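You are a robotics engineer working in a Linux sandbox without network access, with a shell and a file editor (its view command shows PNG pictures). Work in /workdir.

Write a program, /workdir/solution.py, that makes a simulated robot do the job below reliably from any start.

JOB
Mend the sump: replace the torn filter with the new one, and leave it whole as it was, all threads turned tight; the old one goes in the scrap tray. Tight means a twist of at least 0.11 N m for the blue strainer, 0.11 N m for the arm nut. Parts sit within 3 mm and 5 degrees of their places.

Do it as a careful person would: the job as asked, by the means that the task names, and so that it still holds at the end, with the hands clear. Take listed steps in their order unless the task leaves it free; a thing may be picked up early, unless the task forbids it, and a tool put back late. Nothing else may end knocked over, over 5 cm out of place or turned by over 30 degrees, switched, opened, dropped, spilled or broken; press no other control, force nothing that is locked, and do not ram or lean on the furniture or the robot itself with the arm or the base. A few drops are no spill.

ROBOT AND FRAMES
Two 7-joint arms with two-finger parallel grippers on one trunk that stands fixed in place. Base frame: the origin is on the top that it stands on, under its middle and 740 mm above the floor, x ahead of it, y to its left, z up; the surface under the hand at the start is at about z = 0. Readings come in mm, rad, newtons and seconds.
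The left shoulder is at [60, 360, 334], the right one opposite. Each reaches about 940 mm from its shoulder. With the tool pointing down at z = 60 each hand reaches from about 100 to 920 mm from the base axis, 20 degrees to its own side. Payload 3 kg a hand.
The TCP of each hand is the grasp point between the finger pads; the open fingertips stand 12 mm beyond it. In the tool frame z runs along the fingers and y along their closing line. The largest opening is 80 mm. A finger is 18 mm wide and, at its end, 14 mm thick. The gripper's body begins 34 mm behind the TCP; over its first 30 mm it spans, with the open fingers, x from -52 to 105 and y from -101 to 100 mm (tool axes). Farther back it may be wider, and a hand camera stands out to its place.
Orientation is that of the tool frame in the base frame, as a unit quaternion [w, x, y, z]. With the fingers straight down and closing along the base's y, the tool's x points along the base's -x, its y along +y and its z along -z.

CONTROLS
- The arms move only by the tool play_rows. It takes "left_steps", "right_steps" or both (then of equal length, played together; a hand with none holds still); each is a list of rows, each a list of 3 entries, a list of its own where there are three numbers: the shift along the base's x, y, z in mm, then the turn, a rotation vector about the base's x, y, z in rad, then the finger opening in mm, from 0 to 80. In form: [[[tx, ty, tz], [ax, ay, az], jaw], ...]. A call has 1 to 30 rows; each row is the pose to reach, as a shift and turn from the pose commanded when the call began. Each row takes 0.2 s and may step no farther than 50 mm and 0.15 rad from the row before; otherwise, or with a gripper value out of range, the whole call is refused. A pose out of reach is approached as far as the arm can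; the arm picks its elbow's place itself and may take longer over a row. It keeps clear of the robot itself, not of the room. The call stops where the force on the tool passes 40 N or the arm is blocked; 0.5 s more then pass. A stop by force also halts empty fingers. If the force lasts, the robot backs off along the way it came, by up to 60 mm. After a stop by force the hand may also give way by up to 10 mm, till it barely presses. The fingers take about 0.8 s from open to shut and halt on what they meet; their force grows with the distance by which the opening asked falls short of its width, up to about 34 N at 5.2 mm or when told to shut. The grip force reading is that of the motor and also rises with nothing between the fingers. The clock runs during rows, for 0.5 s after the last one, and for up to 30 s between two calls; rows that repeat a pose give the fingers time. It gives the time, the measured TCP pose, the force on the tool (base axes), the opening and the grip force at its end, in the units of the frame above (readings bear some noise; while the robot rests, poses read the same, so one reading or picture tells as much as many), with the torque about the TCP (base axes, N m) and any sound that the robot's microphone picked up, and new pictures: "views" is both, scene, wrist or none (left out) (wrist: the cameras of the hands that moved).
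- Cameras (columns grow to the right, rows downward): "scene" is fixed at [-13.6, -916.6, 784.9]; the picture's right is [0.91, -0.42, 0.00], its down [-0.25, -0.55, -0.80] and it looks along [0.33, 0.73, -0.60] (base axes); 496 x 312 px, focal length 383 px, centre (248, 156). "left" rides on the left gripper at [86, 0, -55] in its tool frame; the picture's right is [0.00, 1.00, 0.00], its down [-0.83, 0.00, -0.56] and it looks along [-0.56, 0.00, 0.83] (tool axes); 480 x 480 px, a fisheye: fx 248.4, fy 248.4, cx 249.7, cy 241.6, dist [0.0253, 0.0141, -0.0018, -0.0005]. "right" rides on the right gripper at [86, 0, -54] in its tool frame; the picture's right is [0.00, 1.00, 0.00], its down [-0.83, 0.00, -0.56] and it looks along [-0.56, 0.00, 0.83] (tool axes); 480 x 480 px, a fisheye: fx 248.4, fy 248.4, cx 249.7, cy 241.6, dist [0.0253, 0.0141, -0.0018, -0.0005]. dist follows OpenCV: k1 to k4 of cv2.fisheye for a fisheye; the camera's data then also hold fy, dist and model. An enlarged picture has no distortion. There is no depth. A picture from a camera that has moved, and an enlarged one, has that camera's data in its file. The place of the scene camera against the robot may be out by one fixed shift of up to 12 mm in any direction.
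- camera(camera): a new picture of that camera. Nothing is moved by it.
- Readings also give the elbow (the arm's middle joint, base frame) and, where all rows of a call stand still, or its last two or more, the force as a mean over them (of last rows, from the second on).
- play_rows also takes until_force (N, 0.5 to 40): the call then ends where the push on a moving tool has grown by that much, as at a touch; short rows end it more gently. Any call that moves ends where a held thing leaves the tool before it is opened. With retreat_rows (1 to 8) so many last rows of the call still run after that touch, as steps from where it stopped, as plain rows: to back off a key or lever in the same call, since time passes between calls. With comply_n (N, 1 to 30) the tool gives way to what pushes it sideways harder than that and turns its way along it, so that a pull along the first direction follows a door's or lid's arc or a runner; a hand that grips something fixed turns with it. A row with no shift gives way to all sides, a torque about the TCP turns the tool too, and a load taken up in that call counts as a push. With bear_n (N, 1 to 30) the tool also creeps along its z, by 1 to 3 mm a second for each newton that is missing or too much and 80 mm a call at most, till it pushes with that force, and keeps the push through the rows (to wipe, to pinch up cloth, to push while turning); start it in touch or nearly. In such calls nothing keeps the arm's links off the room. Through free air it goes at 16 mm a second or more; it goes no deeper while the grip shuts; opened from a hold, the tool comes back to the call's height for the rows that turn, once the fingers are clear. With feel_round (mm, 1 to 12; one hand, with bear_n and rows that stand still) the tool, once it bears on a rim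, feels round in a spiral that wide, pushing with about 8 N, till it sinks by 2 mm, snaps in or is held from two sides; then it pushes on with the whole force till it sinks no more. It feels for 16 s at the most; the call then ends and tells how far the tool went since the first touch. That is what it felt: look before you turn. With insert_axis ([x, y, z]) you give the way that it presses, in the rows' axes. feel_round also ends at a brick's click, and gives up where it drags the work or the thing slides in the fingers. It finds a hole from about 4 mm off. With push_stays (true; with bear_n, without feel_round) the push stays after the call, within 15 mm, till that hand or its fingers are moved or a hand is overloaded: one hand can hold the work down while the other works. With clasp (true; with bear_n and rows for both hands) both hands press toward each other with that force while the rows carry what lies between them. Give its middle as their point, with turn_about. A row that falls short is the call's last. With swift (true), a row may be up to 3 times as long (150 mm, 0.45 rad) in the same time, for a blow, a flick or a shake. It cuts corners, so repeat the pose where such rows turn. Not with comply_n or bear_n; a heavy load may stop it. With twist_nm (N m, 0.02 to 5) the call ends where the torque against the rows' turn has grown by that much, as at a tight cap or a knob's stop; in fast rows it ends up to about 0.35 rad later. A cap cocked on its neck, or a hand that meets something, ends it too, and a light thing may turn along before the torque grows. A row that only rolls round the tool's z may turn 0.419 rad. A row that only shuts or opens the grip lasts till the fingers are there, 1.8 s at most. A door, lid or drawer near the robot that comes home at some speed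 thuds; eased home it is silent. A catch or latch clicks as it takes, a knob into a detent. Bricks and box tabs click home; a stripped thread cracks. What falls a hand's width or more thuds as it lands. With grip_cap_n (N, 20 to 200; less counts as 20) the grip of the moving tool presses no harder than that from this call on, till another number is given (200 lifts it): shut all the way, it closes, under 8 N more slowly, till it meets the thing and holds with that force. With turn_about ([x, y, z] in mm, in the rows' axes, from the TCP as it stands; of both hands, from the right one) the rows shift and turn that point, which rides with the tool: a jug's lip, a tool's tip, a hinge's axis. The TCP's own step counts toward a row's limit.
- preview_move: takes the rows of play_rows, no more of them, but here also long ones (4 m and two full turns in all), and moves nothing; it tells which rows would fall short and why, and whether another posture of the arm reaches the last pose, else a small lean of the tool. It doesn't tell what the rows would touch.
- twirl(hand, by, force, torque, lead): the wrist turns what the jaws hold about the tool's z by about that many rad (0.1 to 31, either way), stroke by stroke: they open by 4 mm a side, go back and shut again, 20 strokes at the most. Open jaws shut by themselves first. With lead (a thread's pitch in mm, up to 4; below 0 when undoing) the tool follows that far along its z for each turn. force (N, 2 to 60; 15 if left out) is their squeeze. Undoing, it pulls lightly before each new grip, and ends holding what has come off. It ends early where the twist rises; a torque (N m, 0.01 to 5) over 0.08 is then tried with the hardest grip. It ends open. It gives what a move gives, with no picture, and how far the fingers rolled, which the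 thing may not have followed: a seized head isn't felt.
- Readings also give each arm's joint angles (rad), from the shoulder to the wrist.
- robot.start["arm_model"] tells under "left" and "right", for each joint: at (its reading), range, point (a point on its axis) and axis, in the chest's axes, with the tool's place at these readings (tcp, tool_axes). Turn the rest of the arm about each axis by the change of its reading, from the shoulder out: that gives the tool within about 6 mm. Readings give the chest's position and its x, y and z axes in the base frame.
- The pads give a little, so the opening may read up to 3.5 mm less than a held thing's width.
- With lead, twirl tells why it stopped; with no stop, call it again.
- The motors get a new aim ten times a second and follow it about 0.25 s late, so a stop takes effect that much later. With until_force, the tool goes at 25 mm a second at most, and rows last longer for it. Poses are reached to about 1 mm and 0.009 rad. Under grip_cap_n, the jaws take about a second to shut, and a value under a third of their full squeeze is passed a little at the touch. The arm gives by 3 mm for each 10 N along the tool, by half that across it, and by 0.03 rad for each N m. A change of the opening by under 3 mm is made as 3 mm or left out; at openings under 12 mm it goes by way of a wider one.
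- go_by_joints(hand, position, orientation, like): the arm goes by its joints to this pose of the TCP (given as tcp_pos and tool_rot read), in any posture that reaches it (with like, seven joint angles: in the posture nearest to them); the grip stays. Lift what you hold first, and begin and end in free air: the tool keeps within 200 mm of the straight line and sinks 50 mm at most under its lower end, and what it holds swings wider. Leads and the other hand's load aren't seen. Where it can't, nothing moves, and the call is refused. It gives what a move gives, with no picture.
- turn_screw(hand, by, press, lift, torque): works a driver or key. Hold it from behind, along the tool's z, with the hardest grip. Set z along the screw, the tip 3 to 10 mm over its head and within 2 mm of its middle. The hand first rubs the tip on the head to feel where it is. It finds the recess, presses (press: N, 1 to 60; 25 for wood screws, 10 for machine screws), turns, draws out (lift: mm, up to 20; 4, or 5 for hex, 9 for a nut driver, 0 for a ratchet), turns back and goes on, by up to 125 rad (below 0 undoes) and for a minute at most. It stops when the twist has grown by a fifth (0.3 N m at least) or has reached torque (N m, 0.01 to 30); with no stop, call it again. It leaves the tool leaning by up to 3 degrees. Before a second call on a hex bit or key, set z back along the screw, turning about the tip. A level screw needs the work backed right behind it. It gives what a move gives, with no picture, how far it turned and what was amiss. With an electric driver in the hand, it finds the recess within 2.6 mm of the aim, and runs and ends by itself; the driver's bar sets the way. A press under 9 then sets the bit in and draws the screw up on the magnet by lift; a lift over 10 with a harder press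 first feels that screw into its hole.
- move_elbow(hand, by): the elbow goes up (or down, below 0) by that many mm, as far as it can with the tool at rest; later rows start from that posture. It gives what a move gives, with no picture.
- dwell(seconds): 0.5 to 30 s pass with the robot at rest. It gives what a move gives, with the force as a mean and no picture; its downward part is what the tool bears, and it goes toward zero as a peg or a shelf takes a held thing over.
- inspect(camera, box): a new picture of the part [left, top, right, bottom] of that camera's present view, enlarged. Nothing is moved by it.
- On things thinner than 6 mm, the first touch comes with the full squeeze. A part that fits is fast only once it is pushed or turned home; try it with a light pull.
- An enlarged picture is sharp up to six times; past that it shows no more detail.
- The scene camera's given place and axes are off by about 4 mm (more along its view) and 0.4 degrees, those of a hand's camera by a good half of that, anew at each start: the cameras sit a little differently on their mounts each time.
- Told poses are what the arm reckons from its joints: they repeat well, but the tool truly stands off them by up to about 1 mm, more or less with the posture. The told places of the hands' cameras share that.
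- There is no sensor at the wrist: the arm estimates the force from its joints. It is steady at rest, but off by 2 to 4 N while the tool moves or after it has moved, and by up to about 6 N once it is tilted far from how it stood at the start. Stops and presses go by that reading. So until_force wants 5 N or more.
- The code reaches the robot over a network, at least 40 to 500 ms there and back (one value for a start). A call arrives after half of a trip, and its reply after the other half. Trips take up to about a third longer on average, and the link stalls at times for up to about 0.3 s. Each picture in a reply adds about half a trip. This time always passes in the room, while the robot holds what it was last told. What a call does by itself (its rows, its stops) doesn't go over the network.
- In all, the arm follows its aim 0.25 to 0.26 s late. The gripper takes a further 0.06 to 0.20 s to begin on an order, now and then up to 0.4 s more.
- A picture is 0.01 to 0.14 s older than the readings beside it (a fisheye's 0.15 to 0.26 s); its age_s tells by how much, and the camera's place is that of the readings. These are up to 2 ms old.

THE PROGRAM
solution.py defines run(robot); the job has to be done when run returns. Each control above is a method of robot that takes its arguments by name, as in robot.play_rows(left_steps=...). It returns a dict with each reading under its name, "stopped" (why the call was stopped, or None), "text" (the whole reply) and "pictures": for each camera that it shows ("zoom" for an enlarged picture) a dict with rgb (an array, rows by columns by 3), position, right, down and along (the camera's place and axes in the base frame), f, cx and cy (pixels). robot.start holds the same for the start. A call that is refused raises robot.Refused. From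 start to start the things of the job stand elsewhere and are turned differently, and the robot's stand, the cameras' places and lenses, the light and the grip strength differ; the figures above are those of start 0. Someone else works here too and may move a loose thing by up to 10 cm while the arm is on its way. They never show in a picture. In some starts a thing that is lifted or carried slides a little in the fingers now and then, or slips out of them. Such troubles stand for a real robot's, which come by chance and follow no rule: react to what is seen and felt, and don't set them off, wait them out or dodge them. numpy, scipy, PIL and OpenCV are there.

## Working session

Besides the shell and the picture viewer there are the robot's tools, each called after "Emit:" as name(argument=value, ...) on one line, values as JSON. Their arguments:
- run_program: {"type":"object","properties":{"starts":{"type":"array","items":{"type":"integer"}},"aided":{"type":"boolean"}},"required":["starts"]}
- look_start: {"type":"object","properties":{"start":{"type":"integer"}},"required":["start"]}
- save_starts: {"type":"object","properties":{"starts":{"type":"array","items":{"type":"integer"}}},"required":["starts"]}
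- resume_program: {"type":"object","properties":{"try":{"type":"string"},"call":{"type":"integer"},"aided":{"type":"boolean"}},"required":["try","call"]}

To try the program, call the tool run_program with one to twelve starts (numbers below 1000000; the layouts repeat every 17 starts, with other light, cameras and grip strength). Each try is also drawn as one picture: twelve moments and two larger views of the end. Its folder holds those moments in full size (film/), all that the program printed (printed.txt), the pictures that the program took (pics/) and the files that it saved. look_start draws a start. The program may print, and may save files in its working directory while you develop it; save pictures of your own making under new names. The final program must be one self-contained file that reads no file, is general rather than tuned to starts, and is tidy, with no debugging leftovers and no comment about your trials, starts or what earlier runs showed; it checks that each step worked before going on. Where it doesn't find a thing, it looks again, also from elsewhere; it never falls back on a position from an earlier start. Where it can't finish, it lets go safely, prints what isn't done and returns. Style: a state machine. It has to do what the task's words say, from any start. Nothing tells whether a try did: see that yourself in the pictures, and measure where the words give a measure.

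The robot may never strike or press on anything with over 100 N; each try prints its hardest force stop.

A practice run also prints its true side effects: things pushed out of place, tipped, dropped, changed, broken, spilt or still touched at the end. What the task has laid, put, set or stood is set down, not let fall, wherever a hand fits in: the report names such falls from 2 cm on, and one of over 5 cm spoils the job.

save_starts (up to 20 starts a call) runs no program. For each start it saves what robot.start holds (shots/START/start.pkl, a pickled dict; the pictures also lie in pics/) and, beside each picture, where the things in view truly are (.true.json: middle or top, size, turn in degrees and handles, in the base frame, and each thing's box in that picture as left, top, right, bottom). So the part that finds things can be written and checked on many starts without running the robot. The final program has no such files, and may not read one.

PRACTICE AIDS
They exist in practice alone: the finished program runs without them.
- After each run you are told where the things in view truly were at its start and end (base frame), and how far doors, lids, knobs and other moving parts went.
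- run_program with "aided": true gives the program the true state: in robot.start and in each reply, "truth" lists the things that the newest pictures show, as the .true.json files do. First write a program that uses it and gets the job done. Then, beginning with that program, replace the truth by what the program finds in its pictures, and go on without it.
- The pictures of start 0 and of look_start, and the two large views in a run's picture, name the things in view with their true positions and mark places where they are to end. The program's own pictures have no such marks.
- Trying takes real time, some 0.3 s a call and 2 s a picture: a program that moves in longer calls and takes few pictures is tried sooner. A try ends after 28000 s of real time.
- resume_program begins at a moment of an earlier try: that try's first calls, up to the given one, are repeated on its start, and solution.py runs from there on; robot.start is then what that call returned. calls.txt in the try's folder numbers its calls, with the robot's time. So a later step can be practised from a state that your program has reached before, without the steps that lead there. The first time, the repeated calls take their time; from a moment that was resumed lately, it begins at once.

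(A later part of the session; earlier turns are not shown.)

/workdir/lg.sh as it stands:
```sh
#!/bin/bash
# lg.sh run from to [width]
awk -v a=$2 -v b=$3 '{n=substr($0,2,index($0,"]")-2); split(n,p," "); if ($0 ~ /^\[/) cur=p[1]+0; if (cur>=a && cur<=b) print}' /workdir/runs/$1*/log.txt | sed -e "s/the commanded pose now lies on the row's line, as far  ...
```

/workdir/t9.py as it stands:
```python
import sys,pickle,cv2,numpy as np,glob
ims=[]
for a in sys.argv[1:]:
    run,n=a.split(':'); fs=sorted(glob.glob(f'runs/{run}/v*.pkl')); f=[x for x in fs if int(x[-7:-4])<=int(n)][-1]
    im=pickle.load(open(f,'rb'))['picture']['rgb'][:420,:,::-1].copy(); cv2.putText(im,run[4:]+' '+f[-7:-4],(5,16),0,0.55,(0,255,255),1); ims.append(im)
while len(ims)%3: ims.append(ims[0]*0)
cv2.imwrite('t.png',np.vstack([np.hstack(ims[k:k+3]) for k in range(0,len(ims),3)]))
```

```bash
cd /workdir && ./lg.sh 052_start120 269 322 215 | sed 's/ J \[[^]]*\]//' | grep -v "locate\|  sight" | cut -c1-200 | head -70
```

```text
[269 537.6] photo examine<find<work
[269 537.6] examine [torn filter:(463.3 -400.2 28.1 y113.9 l90.0),(458.3 -305.1 213.8 y52.5 l0.1)] -> True 3.6s TRUE [452.0,-376.0,28.0] y-156.0 t90 [1.0,55.0]
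[269 537.6] STATE SET_RIGHT torn filter
[269 537.6] plan [torn filter:(463.3 -400.2 28.1 y113.9 l90.0),None,False] -> [<right (460.3 -393.4 33.5 y113.9 l26.0) 0.57>,None] 0.1s
[271 543.7] play r 8 (460.5 -393.5 143.4 y114.0 l25.8) F [0.0,0.19,-1.02] Tz 0.04 o 68.0 
[272 543.7] photo sight<approach<fetch
[272 543.7] sight [right,torn filter:(463.1 -400.9 28.1 y113.7 l90.0)] -> None 0.6s TRUE [452.0,-376.0,28.0] y-156.0 t90 [1.0,55.0]
[274 547.1] play r 5 (459.8 -393.7 89.3 y114.0 l25.8) F [0.08,-0.63,-0.03] Tz -0.12 o 68.0 
[275 547.1] photo sight<approach<fetch
[275 547.1] sight [right,torn filter:(463.1 -401.5 28.1 y113.2 l90.0)] -> None 0.7s TRUE [452.0,-376.0,28.0] y-156.0 t90 [1.0,55.0]
[276 549.6] play r 2 (460.2 -395.0 73.4 y113.1 l25.9) F [-1.2,-0.2,-0.4] Tz -0.04 o 68.0 
[277 553.0] play r 13 {uf: 7.0} (460.4 -395.3 33.3 y113.1 l25.9) F [0.0,-0.5,-0.5] Tz 0.14 o 68.0 
[278 559.1] play r 2 (460.1 -394.9 33.0 y113.2 l25.8) F [1.02,0.49,-0.71] Tz 0.19 o 48.6 
[279 559.1] photo grasp<fetch<clear_away torn filter believed (463.0 -401.7 27.6 y113.2 l90.2) TRUE [454.0,-376.0,29.0] y-154.0 t91 [0.0,58.0]
[279 559.1] seen_in_hand [(463.0 -401.9 27.9 y113.3 l90.2),0.58]
[280 562.0] play r 7 {uf: 20} (459.7 -394.6 45.1 y113.2 l25.8) F [-1.3,0.3,-2.3] Tz -0.27 o 48.6 
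[280 562.0] fetch [torn filter:None] -> right 1.8s
[280 562.0] spot [torn filter:None,(-4.4 0.0 59.4 y-0.0 l171.0),[<right None inf>],[ 460.2 -394.8 45.5],[[370. 130. 0.]]] -> (565.6 -490.0 59.4 y-0.0 l171.0) 0.1s
[282 568.1] play r 23 (569.0 -484.5 125.6 y60.4 l54.8) F [0.32,1.34,-0.04] Tz 0.4 o 48.6 
[283 568.1] photo check_grip<set_down<put_aside torn filter believed (565.8 -490.2 132.0 y60.4 l170.8) TRUE [570.0,-485.0,106.0] y-133.0 t171 [73.0,138.0]
[283 568.1] seen_in_hand [(567.9 -488.5 131.3 y60.6 l170.8),0.52]
[284 571.7] play r 28 {uf: 7.0} (569.5 -484.1 90.2 y60.3 l55.0) F [1.0,2.4,0.6] Tz 0.45 o 48.6 ["row 10: FORCE; "]
[284 571.7] PRINT Trouble: the torn filter didn't come to stand.
[284 571.7] STATE RECOVER 
[285 574.7] play r 10 {uf: 20} (568.5 -484.1 115.0 y60.4 l54.9) F [1.2,1.1,-0.7] Tz 0.03 o 48.6 
[285 574.7] spot [torn filter:None,(-4.4 0.0 59.4 y-0.0 l171.0),[<right None inf>],[ 568.8 -484.4 115.2],[[370. 130. 0.]]] -> (225.6 -630.0 59.4 y-0.0 l171.0) 0.4s
[287 582.3] play r 29 (229.3 -629.7 126.0 y-13.6 l54.9) F [1.84,0.09,-3.03] Tz 0.04 o 48.6 
[288 582.3] photo check_grip<set_down<put_aside torn filter believed (225.2 -629.6 131.7 y-13.6 l170.9) TRUE [229.0,-631.0,106.0] y153.0 t171 [73.0,138.0]
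[288 582.3] seen_in_hand [(224.3 -629.0 133.3 y-13.7 l170.9),0.68]
[289 585.8] play r 28 {uf: 7.0} (229.9 -630.0 90.7 y-13.6 l54.9) F [0.8,-0.2,-0.6] Tz 0.0 o 48.6 ["row 9: FORCE; "]
[289 585.8] PRINT Trouble: the torn filter didn't come to stand.
[289 585.8] STATE RECOVER 
[290 588.6] play r 10 {uf: 20} (230.0 -630.2 115.1 y-13.6 l54.9) F [1.1,-0.4,-2.4] Tz -0.1 o 48.6 
[290 588.6] spot [torn filter:None,(-4.4 0.0 59.4 y-0.0 l171.0),[<right None inf>],[ 229.7 -630.1 115.7],[[370. 130. 0.]]] -> (285.6 -350.0 59.4 y-0.0 l171.0) 0.3s
[292 595.7] play r 27 (288.2 -346.2 124.5 y47.5 l55.0) F [0.25,1.94,-1.5] Tz 0.49 o 48.6 
[293 595.7] photo check_grip<set_down<put_aside torn filter believed (285.2 -350.3 131.8 y47.5 l171.0) TRUE [289.0,-347.0,104.0] y-146.0 t171 [72.0,136.0]
[293 595.7] seen_in_hand [(285.7 -350.0 132.3 y47.5 l171.0),0.62]
[294 599.3] play r 28 {uf: 7.0} (288.6 -346.0 90.2 y47.4 l55.0) F [-0.6,1.5,1.6] Tz 0.39 o 48.6 ["row 9: FORCE; "]
[294 599.3] PRINT Trouble: the torn filter didn't come to stand.
[294 599.3] STATE RECOVER 
[295 602.1] play r 10 {uf: 20} (288.0 -345.9 115.3 y47.5 l55.0) F [0.7,1.4,-2.5] Tz 0.18 o 48.6 
[295 602.1] spot [torn filter:None,(-4.4 0.0 59.4 y-0.0 l171.0),[<right None inf>],[ 288.6 -345.9 115.2],[[370. 130. 0.]]] -> (185.6 -590.0 59.4 y-0.0 l171.0) 0.0s
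[297 609.1] play r 27 (190.0 -590.8 124.4 y-16.3 l55.0) F [1.58,0.74,-0.92] Tz 0.19 o 48.6 
[298 609.1] photo check_grip<set_down<put_aside torn filter believed (185.5 -590.2 132.2 y-16.3 l171.0) TRUE [189.0,-592.0,104.0] y150.0 t171 [71.0,136.0]
[298 609.1] seen_in_hand [(184.8 -589.6 131.6 y-16.2 l165.9),0.72]
[299 612.6] play r 28 {uf: 7.0} (189.9 -590.8 90.4 y-16.3 l55.0) F [1.4,0.2,-0.5] Tz 0.11 o 48.6 ["row 9: FORCE; "]
[299 612.6] PRINT Trouble: the torn filter didn't come to stand.
[299 612.6] STATE RECOVER 
[300 615.5] play r 10 {uf: 20} (189.6 -590.7 114.8 y-16.3 l55.0) F [-0.5,0.7,-3.2] Tz -0.2 o 48.6 
[300 615.5] spot [torn filter:None,(-6.9 -0.1 60.5 y0.1 l165.9),[<right None inf>],[400. 0. 0.],[[370. 130. 0.]]] -> (163.4 -91.9 60.5 y15.1 l165.9) 0.7s
[302 624.1] play r 30 (168.8 -90.5 220.3 y14.8 l55.0) F [0.7,0.2,-1.0] Tz 0.18 o 48.6 
[303 626.0] play r 5 (167.8 -90.1 125.8 y14.9 l55.0) F [0.49,-0.2,-2.26] Tz 0.09 o 48.6 
[304 626.0] photo check_grip<set_down<put_aside torn filter believed (162.7 -91.8 133.0 y15.0 l165.8) TRUE [168.0,-91.0,106.0] y-178.0 t171 [73.0,138.0]
[304 626.0] seen_in_hand [(163.5 -92.0 133.7 y15.0 l165.8),0.71]
[305 629.5] play r 28 {uf: 7.0} (168.6 -89.9 90.3 y14.8 l55.0) F [1.3,0.6,0.2] Tz 0.14 o 48.6 ["row 9: FORCE; "]
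[305 629.5] PRINT Trouble: the torn filter didn't come to stand.
[305 629.5] STATE RECOVER 
[306 632.5] play r 10 {uf: 20} (168.0 -90.4 114.6 y14.9 l55.0) F [0.7,0.7,-1.7] Tz -0.06 o 48.6 
[306 632.5] spot [torn filter:None,(-6.9 -0.1 60.5 y0.1 l165.9),[<right None inf>],[400. 0. 0.],[[370. 130. 0.]]] -> (491.9 -696.6 60.5 y105.1 l165.9) 1.2s
[308 641.1] play r 30 (489.3 -692.3 257.5 y105.0 l55.0) F [1.1,-0.3,0.1] Tz 0.3 o 48.6 
[309 643.3] play r 6 (489.4 -692.3 125.0 y105.0 l54.9) F [0.3,1.73,-0.18] Tz 0.37 o 48.6 
[310 643.3] photo check_grip<set_down<put_aside torn filter believed (491.3 -696.6 132.9 y105.0 l165.7) TRUE [491.0,-693.0,105.0] y-88.0 t171 [72.0,137.0]
[310 643.3] seen_in_hand [(492.5 -697.0 132.5 y105.1 l165.7),0.62]
[311 646.8] play r 28 {uf: 7.0} (490.0 -692.0 90.6 y105.1 l54.9) F [-0.9,1.5,3.0] Tz 0.42 o 48.6 ["row 9: FORCE; "]
[311 646.8] PRINT Trouble: the torn filter didn't come to stand.
[311 646.8] STATE RECOVER 
[312 649.6] play r 10 {uf: 20} (489.6 -692.9 115.4 y105.0 l54.9) F [0.1,0.3,-0.8] Tz 0.37 o 48.6 
[312 649.6] spot [torn filter:None,(-6.9 -0.1 60.5 y0.1 l165.9),[<right None inf>],[400. 0. 0.],[[370. 130. 0.]]] -> (144.1 166.5 60.5 y30.1 l165.9) 1.2s
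[313 649.6] preview_move ['right hand would fall short: row 16,17,18,19,20,21,22 (row 16: the arm would meet the other arm; short by 45.0 mm and 0.052 rad; another posture of the arm reaches the last 
[314 649.6] preview_move ['right hand would fall short: row 18,19,20,21,22,23,24 (row 18: the arm would meet the other arm; short by 35.0 mm and 0.0 rad; another posture of the arm reaches the last po
```

```bash
cd /workdir && ./lg.sh 052_start106 398 436 215 | sed 's/ J \[[^]]*\]//' | grep -v "locate\|  sight" | cut -c1-200 | head -60; python3 t9.py 052_start120:279 052_start120:283 052_start120:288 052_start106:408 052_start106:412 052_start106:416
```

```text
[398 876.3] photo examine<find<work
[398 876.3] examine [torn filter:(538.0 -365.4 24.1 y153.6 l90.0),(529.4 -361.3 23.9 y165.6 l82.4)] -> True 3.0s 
[398 876.3] STATE SET_RIGHT torn filter
[398 876.3] plan [torn filter:(538.0 -365.4 24.1 y153.6 l90.0),None,False] -> [<right (495.0 -344.1 29.7 y-26.4 l20.0) 0.68>,None] 0.1s
[400 885.1] play r 24 (495.1 -344.4 139.8 y-26.5 l20.3) F [0.76,1.15,-0.59] Tz 0.09 o 67.9 
[401 885.1] photo sight<approach<fetch
[401 885.1] sight [right,torn filter:(540.0 -367.0 24.1 y153.2 l90.0)] -> None 0.7s 
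[403 888.8] play r 5 (495.1 -343.9 88.1 y-26.5 l20.1) F [-0.43,2.07,-0.34] Tz 0.02 o 67.9 
[404 888.8] photo sight<approach<fetch
[404 888.8] sight [right,torn filter:(540.9 -368.6 24.1 y152.8 l90.0)] -> None 0.9s 
[405 891.6] play r 2 (498.3 -346.5 68.3 y-27.1 l20.0) F [-0.7,2.5,0.7] Tz 0.03 o 67.9 
[406 895.1] play r 13 {uf: 7.0} (498.9 -346.0 29.8 y-27.2 l20.1) F [-0.6,2.3,0.0] Tz 0.04 o 67.9 
[407 901.2] play r 2 (498.9 -345.9 29.9 y-27.1 l20.1) F [-0.88,2.15,-0.15] Tz 0.03 o 49.0 
[408 901.2] photo grasp<fetch<clear_away torn filter believed (541.7 -367.8 24.4 y152.9 l90.1) 
[408 901.2] seen_in_hand [(539.3 -367.7 26.3 y152.8 l90.1),0.60]
[409 904.3] play r 7 {uf: 20} (498.3 -346.0 41.0 y-27.1 l20.0) F [-1.5,2.3,-2.8] Tz -0.02 o 49.0 
[409 904.3] fetch [torn filter:None] -> right 2.2s
[409 904.3] spot [torn filter:None,(7.3 0.0 6.2 y-180.0 l15.0),[<right None inf>],[400. 0. 0.],[[350. 170. 0.]]] -> (495.2 -364.8 6.2 y-135.0 l15.0) 0.2s
[411 910.8] play r 24 (489.9 -370.0 126.4 y45.0 l54.9) F [0.27,0.21,-1.27] Tz 0.06 o 49.0 
[412 910.8] photo check_grip<set_down<put_aside torn filter believed (494.9 -365.1 78.5 y-135.0 l15.1) 
[412 910.8] seen_in_hand [(496.5 -366.1 86.7 y-135.2 l15.0),0.66]
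[412 910.8] PRINT Trouble: the torn filter has slid in the fingers.
[412 910.8] STATE RECOVER 
[413 914.5] play r 10 {uf: 20} (489.9 -369.6 151.7 y45.0 l54.9) F [-0.8,0.9,-0.1] Tz 0.13 o 49.0 
[413 914.5] spot [torn filter:None,(7.3 0.0 6.2 y-180.0 l15.0),[<right None inf>],[400. 0. 0.],[[350. 170. 0.]]] -> (495.2 -364.8 6.2 y-135.0 l15.0) 0.2s
[415 916.7] play r 3 (488.4 -368.9 118.2 y45.0 l54.9) F [0.23,0.51,-2.13] Tz 0.21 o 49.0 
[416 916.7] photo check_grip<set_down<put_aside torn filter believed (495.0 -364.9 78.5 y-135.0 l15.1) 
[416 916.7] seen_in_hand [(495.1 -365.4 79.6 y-135.2 l15.1),0.67]
[417 918.8] play r 28 {uf: 7.0} (488.8 -369.3 117.4 y45.0 l54.9) F [0.1,1.5,0.7] Tz 0.2 o 49.0 ["row 2: FORCE; "]
[417 918.8] PRINT Trouble: the torn filter didn't come to stand.
[417 918.8] STATE RECOVER 
[418 921.7] play r 10 {uf: 20} (488.5 -368.9 142.0 y45.0 l54.9) F [-0.1,-0.3,-2.9] Tz -0.04 o 49.0 
[418 921.7] spot [torn filter:None,(7.3 0.0 6.2 y-180.0 l15.0),[<right None inf>],[400. 0. 0.],[[350. 170. 0.]]] -> (176.3 153.6 6.2 y-150.0 l15.0) 0.2s
[419 921.7] preview_move ['right hand would fall short: row 12,13,14,15,16,17,18 (row 12: the arm would meet the other arm; short by 10.0 mm and 0.0 rad; another posture of the arm reaches the last po
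[420 921.7] preview_move ['right hand would fall short: row 13,14,15,16,17,18,19 (row 13: the arm would meet the other arm; short by 9.0 mm and 0.0 rad; another posture of the arm reaches the last pos
[421 921.7] preview_move ['right hand would fall short: row 13,14,15,16,17,18,19 (row 13: the arm would meet the other arm; short by 10.0 mm and 0.0 rad; another posture of the arm reaches the last po
[422 921.7] preview_move ['right hand would fall short: row 14,15,16,17,18,19,20 (row 14: the arm would meet the other arm; short by 9.0 mm and 0.0 rad; another posture of the arm reaches the last pos
[423 921.7] preview_move ['right hand would fall short: row 14,15,16,17,18,19,20 (row 14: the arm would meet the other arm; short by 9.0 mm and 0.0 rad; another posture of the arm reaches the last pos
[424 921.7] preview_move ['right hand would fall short: row 13,14,15,16,17,18,19 (row 13: the arm would meet the other arm; short by 9.0 mm and 0.0 rad; another posture of the arm reaches the last pos
[425 921.7] preview_move ['right hand would fall short: row 15,16,17,18,19,20,21 (row 15: the arm would meet the other arm; short by 9.0 mm and 0.0 rad; another posture of the arm reaches the last pos
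[426 921.7] preview_move ['right hand would fall short: row 15,16,17,18,19,20,21 (row 15: the arm would meet the other arm; short by 9.0 mm and 0.0 rad; another posture of the arm reaches the last pos
[426 921.7] PRINT Trouble: there is no clear way for the right hand.
[426 921.7] STATE RECOVER 
[427 928.3] play r 10 {uf: 20} (488.9 -369.1 167.3 y45.0 l54.9) F [2.1,0.2,-2.8] Tz -0.23 o 49.0 
[427 928.3] spot [torn filter:None,(7.3 0.0 6.2 y-180.0 l15.0),[<right None inf>],[400. 0. 0.],[[350. 170. 0.]]] -> (216.3 173.6 6.2 y-150.0 l15.0) 0.3s
[429 936.1] play r 30 (209.5 172.1 136.0 y30.0 l55.1) F [0.5,0.1,-3.3] Tz 0.15 o 49.0 
[430 937.6] play r 3 (209.0 171.9 117.4 y30.0 l54.9) F [0.02,0.73,-1.42] Tz 0.09 o 49.0 
[431 937.6] photo check_grip<set_down<put_aside torn filter believed (216.2 173.8 78.8 y-150.0 l15.1) 
[431 937.6] seen_in_hand [(216.7 173.8 78.1 y-150.2 l15.0),0.74]
[432 939.9] play r 28 {uf: 7.0} (209.2 172.0 117.4 y30.0 l54.9) F [0.4,0.3,0.5] Tz 0.04 o 49.0 ["row 3: FORCE; "]
[432 939.9] PRINT Trouble: the torn filter didn't come to stand.
[432 939.9] STATE RECOVER 
[433 942.8] play r 10 {uf: 20} (209.3 172.1 141.7 y30.0 l54.9) F [-0.5,2.8,-3.8] Tz 0.2 o 49.0 
[433 942.8] spot [torn filter:None,(7.3 0.0 6.2 y-180.0 l15.0),[<right None inf>],[400. 0. 0.],[[350. 170. 0.]]] -> (237.0 -551.9 6.2 y165.0 l15.0) 0.3s
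[435 950.6] play r 30 (229.8 -547.4 250.6 y-14.8 l55.0) F [0.5,1.4,-2.1] Tz 0.24 o 49.0 ['the right upper arm leant on something,up to 4 N']
[436 952.8] play r 6 (229.6 -547.3 118.1 y-15.0 l55.0) F [-0.14,1.53,-1.97] Tz 0.21 o 49.0 
```

View /workdir/t.png

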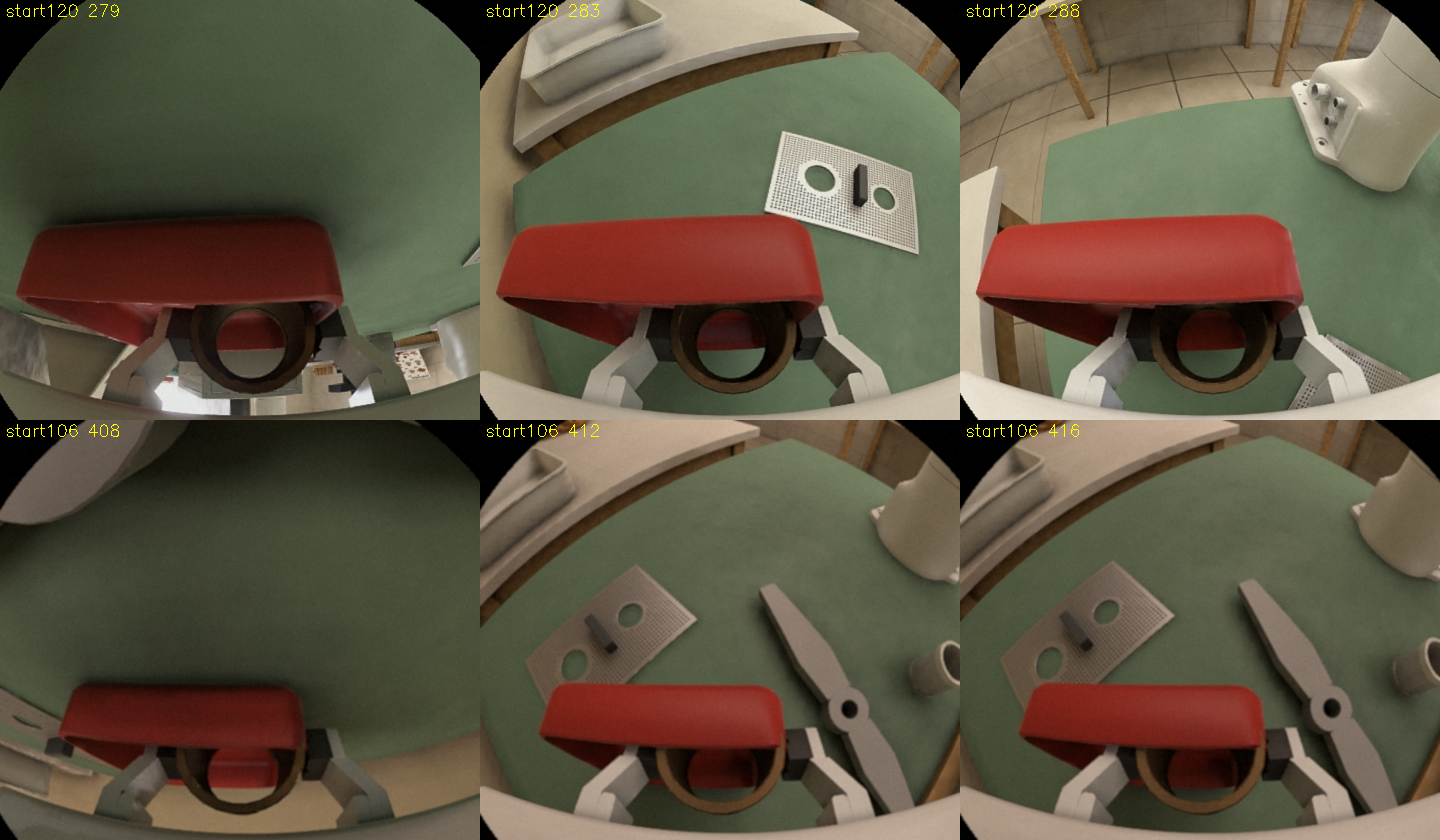

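```bash
cd /workdir && ls && wc -l src/* && cat build.sh
```

```text
__pycache__
bare.py
base_x.py
build.sh
cam_x.py
cmp2.py
cmp_plan.py
drops.py
drops.sh
drops2.py
dv.py
e1.py
e2.py
e3.py
ed.py
ev_align.py
ev_ask2.py
ev_askew.py
ev_cal.py
ev_col.py
ev_false.py
ev_fin.py
ev_grip.py
ev_hand.py
ev_lie.py
ev_multi.py
ev_seat.py
ev_sight.py
ev_start.py
final_038.py
final_051.py
fit2.py
fit3.py
fit4.py
fitdims.py
fk.py
hook.py
kin_x.py
leaf.py
lg.sh
m2.py
mont.py
off.py
perch.py
pics
reach.py
runs
shots
smoke.py
solution.py
spray_views.pkl
src
src_029
src_034
src_037
src_040
src_049
src_050
src_v1
start0
t.png
t1.py
t10.py
t11.py
t12.py
t2.py
t3.py
t4.py
t5.py
t6.py
t7.py
t8.py
t9.py
tight.sh
tmp
unused.py
why.py
why2.py
why3.py
why4.py
   218 src/a_geom.py
   213 src/b_parts.py
   341 src/c_vision.py
   267 src/d_arm.py
   242 src/e_bench.py
   282 src/f_scout.py
   369 src/g_fitter.py
   182 src/h_job.py
   112 src/z_dev.py
  2226 total
#!/bin/bash
# usage: build.sh final | build.sh [resume-state.pkl] [hook.py]
cd /workdir
if [ "$1" = final ]; then cat src/[a-y]_*.py > solution.py
else (cat src/[a-y]_*.py; echo; echo "RESUME = '${1:+/workdir/$1}'"; echo "HOOK = '${2:+/workdir/$2}'"; cat src/z_dev.py) > solution.py; fi
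python3 -m py_compile solution.py && wc -l solution.py
```

```bash
cd /workdir && cat src/h_job*
```

```text
# ---------------------------------------------------------------------------------------------
# The job
# ---------------------------------------------------------------------------------------------

class State(Enum):
    SURVEY = "look the bench over"
    FIND = "find the {}"
    TAKE_OFF = "take the {} off the sump"
    SET_RIGHT = "set the {} upright on the table"
    TURN_OVER = "turn the {} over"
    NUDGE = "push the {} to where it can be gripped"
    SCRAP = "put the {} in the scrap tray"
    PUT_IN = "put the {} in its place"
    CHECK = "check the work"
    RECOVER = "free the hands"
    BACK_OFF = "keep clear of what stands about"
    DONE = "rest"


ORDER = ("torn filter", "filter", "steel screen", "blue strainer", "spray arm", "arm nut")
USUAL_VISITS = 15           # to one state with one thing
MOST_VISITS = {State.FIND: 12, State.CHECK: 4, State.RECOVER: 60, State.BACK_OFF: 3}


class Job(Fitter):
    def __init__(self, robot):
        super().__init__(robot)
        self.parts = [self.things[name] for name in ORDER]
        self.checked = False

    def next_state(self):
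        """What is to be done next, as things stand, and with which thing."""
        if not self.kept_free:
            return State.SURVEY, None
        for thing in (self.tray, *self.parts):
            if thing.pose is None:
                return State.FIND, thing
        torn, *_, spray_arm, nut = self.parts
        torn.fitted = torn.fitted and self.in_tray(torn.pose, torn)
        to_do = [part for part in self.parts if not part.fitted]
        if not to_do:
            return State.DONE if self.checked else State.CHECK, None
        self.checked, due = False, to_do[0]
        scrap = due is torn
        covering = [part for part in self.parts[self.parts.index(due) + 1:] if part.seated]
        perched = [part for part in self.parts if part.perched]
        if perched:
            overhead = [spray_arm] if spray_arm.seated and not nut.seated else []
            due = max(perched + overhead, key=lambda part: apply(part.pose, part.middle)[2])
            if due.seated:
                return State.TAKE_OFF, due
        elif covering and (due.seated or not scrap):
            return State.TAKE_OFF, covering[-1]
        if not (due.round or due.is_upright()):
            return State.TURN_OVER, due
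        if due.perched or not due.is_upright():
            return State.SET_RIGHT, due
        return State.SCRAP if scrap else State.PUT_IN, due

    def survey(self, _):
        if not self.bench.bare.any():
            for arm in self.arms:
                self.study(View(self.robot.start["pictures"][arm.side], arm), arm)
        for arm, lookout in zip(self.arms, (0, 1)):
            if arm.sump is None:
                self.travel(arm, self.lookouts(arm)[lookout])
                self.look(arm)
                if self.sump.pose is None:
                    self.find(self.sump)
                self.measure_sump(arm)
        for thing in (self.tray, self.things["filter"]):
            if thing.pose is None:
                self.find(thing)
        both = [Stance(arm, thing.grips[0]) for arm in self.arms]
        self.kept_free = [self.bench.spot(thing, thing.rests[0], both, self.sump.pose[:3, 3])[:3, 3]]

    def clear_away(self, thing):
        self.put_aside(self.fetch(thing))

    def turn_over(self, thing):
        giver = self.fetch(thing)
        taker, = (arm for arm in self.arms if arm is not giver)
        self.pass_over(giver, taker)
        self.put_aside(taker)

    def scrap(self, thing):
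        arm = self.fetch(thing, lifted(self.tray.pose, TRAY_FLOOR))
        for _ in range(3):
            where = lifted(self.tray.pose, TRAY_FLOOR)
            tool = self.bench.stance(arm, thing, arm.grip, where, self.bench.heights()).tool
            if tool is None:
                break
            self.travel(arm, lifted(tool, 110), tool)
            self.sight(arm, self.tray)
            if gap(self.tray.pose, where) < 15:
                self.set_down(arm, lifted(self.tray.pose, TRAY_FLOOR))
                thing.fitted = True
                return
        raise Trouble(f"the {arm.side} hand doesn't get to the scrap tray")

    def put_in(self, thing):
        arm = self.fetch(thing, self.sump.pose @ thing.seat, in_sump=True)
        self.insert(arm)
        if thing.pitch:
            self.screw_in(arm)
        thing.seated, thing.fell = True, False
        self.note_sump(self.sump.pose)
        self.withdraw(arm)
        self.travel(arm, lifted(arm.aim, 30))
        if not self.confirm(self.look(arm), thing):
            thing.lose(thing.pose, fell=True)
            raise Trouble(f"the {thing.name} hasn't stayed in its seat")
        thing.fitted = True

    def check(self, _):
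        """See that the torn filter lies in the tray and the outer parts sit, and clear the hands away."""
        arm, torn = self.handiest(self.tray.pose[:3, 3]), self.parts[0]
        self.travel(arm, self.viewpoint(arm, self.tray.pose[:3, 3], 0, 200))
        self.sight(arm, self.tray)
        self.sight(arm, torn)
        arm, views = self.handiest(self.sump.pose[:3, 3]), []
        for roll in (60, -60):
            self.travel(arm, self.viewpoint(arm, self.sump.pose[:3, 3], roll, 230))
            views.append(self.look(arm))
        for part in self.parts[2:]:
            part.fitted = any(self.confirm(view, part) for view in views)
        for arm in sorted(self.arms, key=lambda arm: arm.resting):
            self.straighten(arm)
        self.checked = True

    def recover(self, _):
        """Let go of what stands on something, set down what is carried, and lift the hands clear."""
        for arm in self.arms:
            carried, low = arm.held if arm.held and arm.held.pose is None else None, arm.aim[2, 3] < 200
            if carried and not (low and arm.feel(arm.aim[2, 3] + 25, force=20)):
                self.put_aside(arm)
            elif low:
                if carried:
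                    carried.lose(arm.carried(), fell=True)
                self.withdraw(arm)

    def work(self, state, thing):
        """Do the work of this state. Returns the next state and its thing."""
        steps = {State.SURVEY: self.survey, State.FIND: self.find, State.TAKE_OFF: self.clear_away,
                 State.SET_RIGHT: self.clear_away, State.TURN_OVER: self.turn_over, State.NUDGE: self.nudge,
                 State.SCRAP: self.scrap, State.PUT_IN: self.put_in, State.CHECK: self.check,
                 State.RECOVER: self.recover, State.BACK_OFF: self.recover}
        try:
            steps[state](thing)
        except (Trouble, self.robot.Refused) as trouble:
            print(f"Trouble: {trouble}.")
            if isinstance(trouble, NoGrip):
                return State.NUDGE, thing
            return State.BACK_OFF if isinstance(trouble, Bump) else State.RECOVER, None
        return self.next_state()

    def give_up(self, state, thing):
        print(f"Giving up: can't {state.value.format(thing and thing.name)}.")
        for arm in self.arms:
            try:
                if arm.held and arm.held.pose is None:
                    arm.feel(0)
                if arm.held:
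                    self.withdraw(arm)
                self.retire(arm)
            except (Trouble, self.robot.Refused) as trouble:
                print(f"Trouble: {trouble}.")
        print("Not in place:", ", ".join(part.name for part in self.parts if not part.fitted) or "nothing")


def run(robot):
    job, visits = Job(robot), Counter()
    state, thing = job.next_state()
    while state is not State.DONE:
        visits[state, thing] += 1
        if visits[state, thing] > MOST_VISITS.get(state, USUAL_VISITS):
            job.give_up(state, thing)
            return
        state, thing = job.work(state, thing)
    print("The sump is mended.")
```

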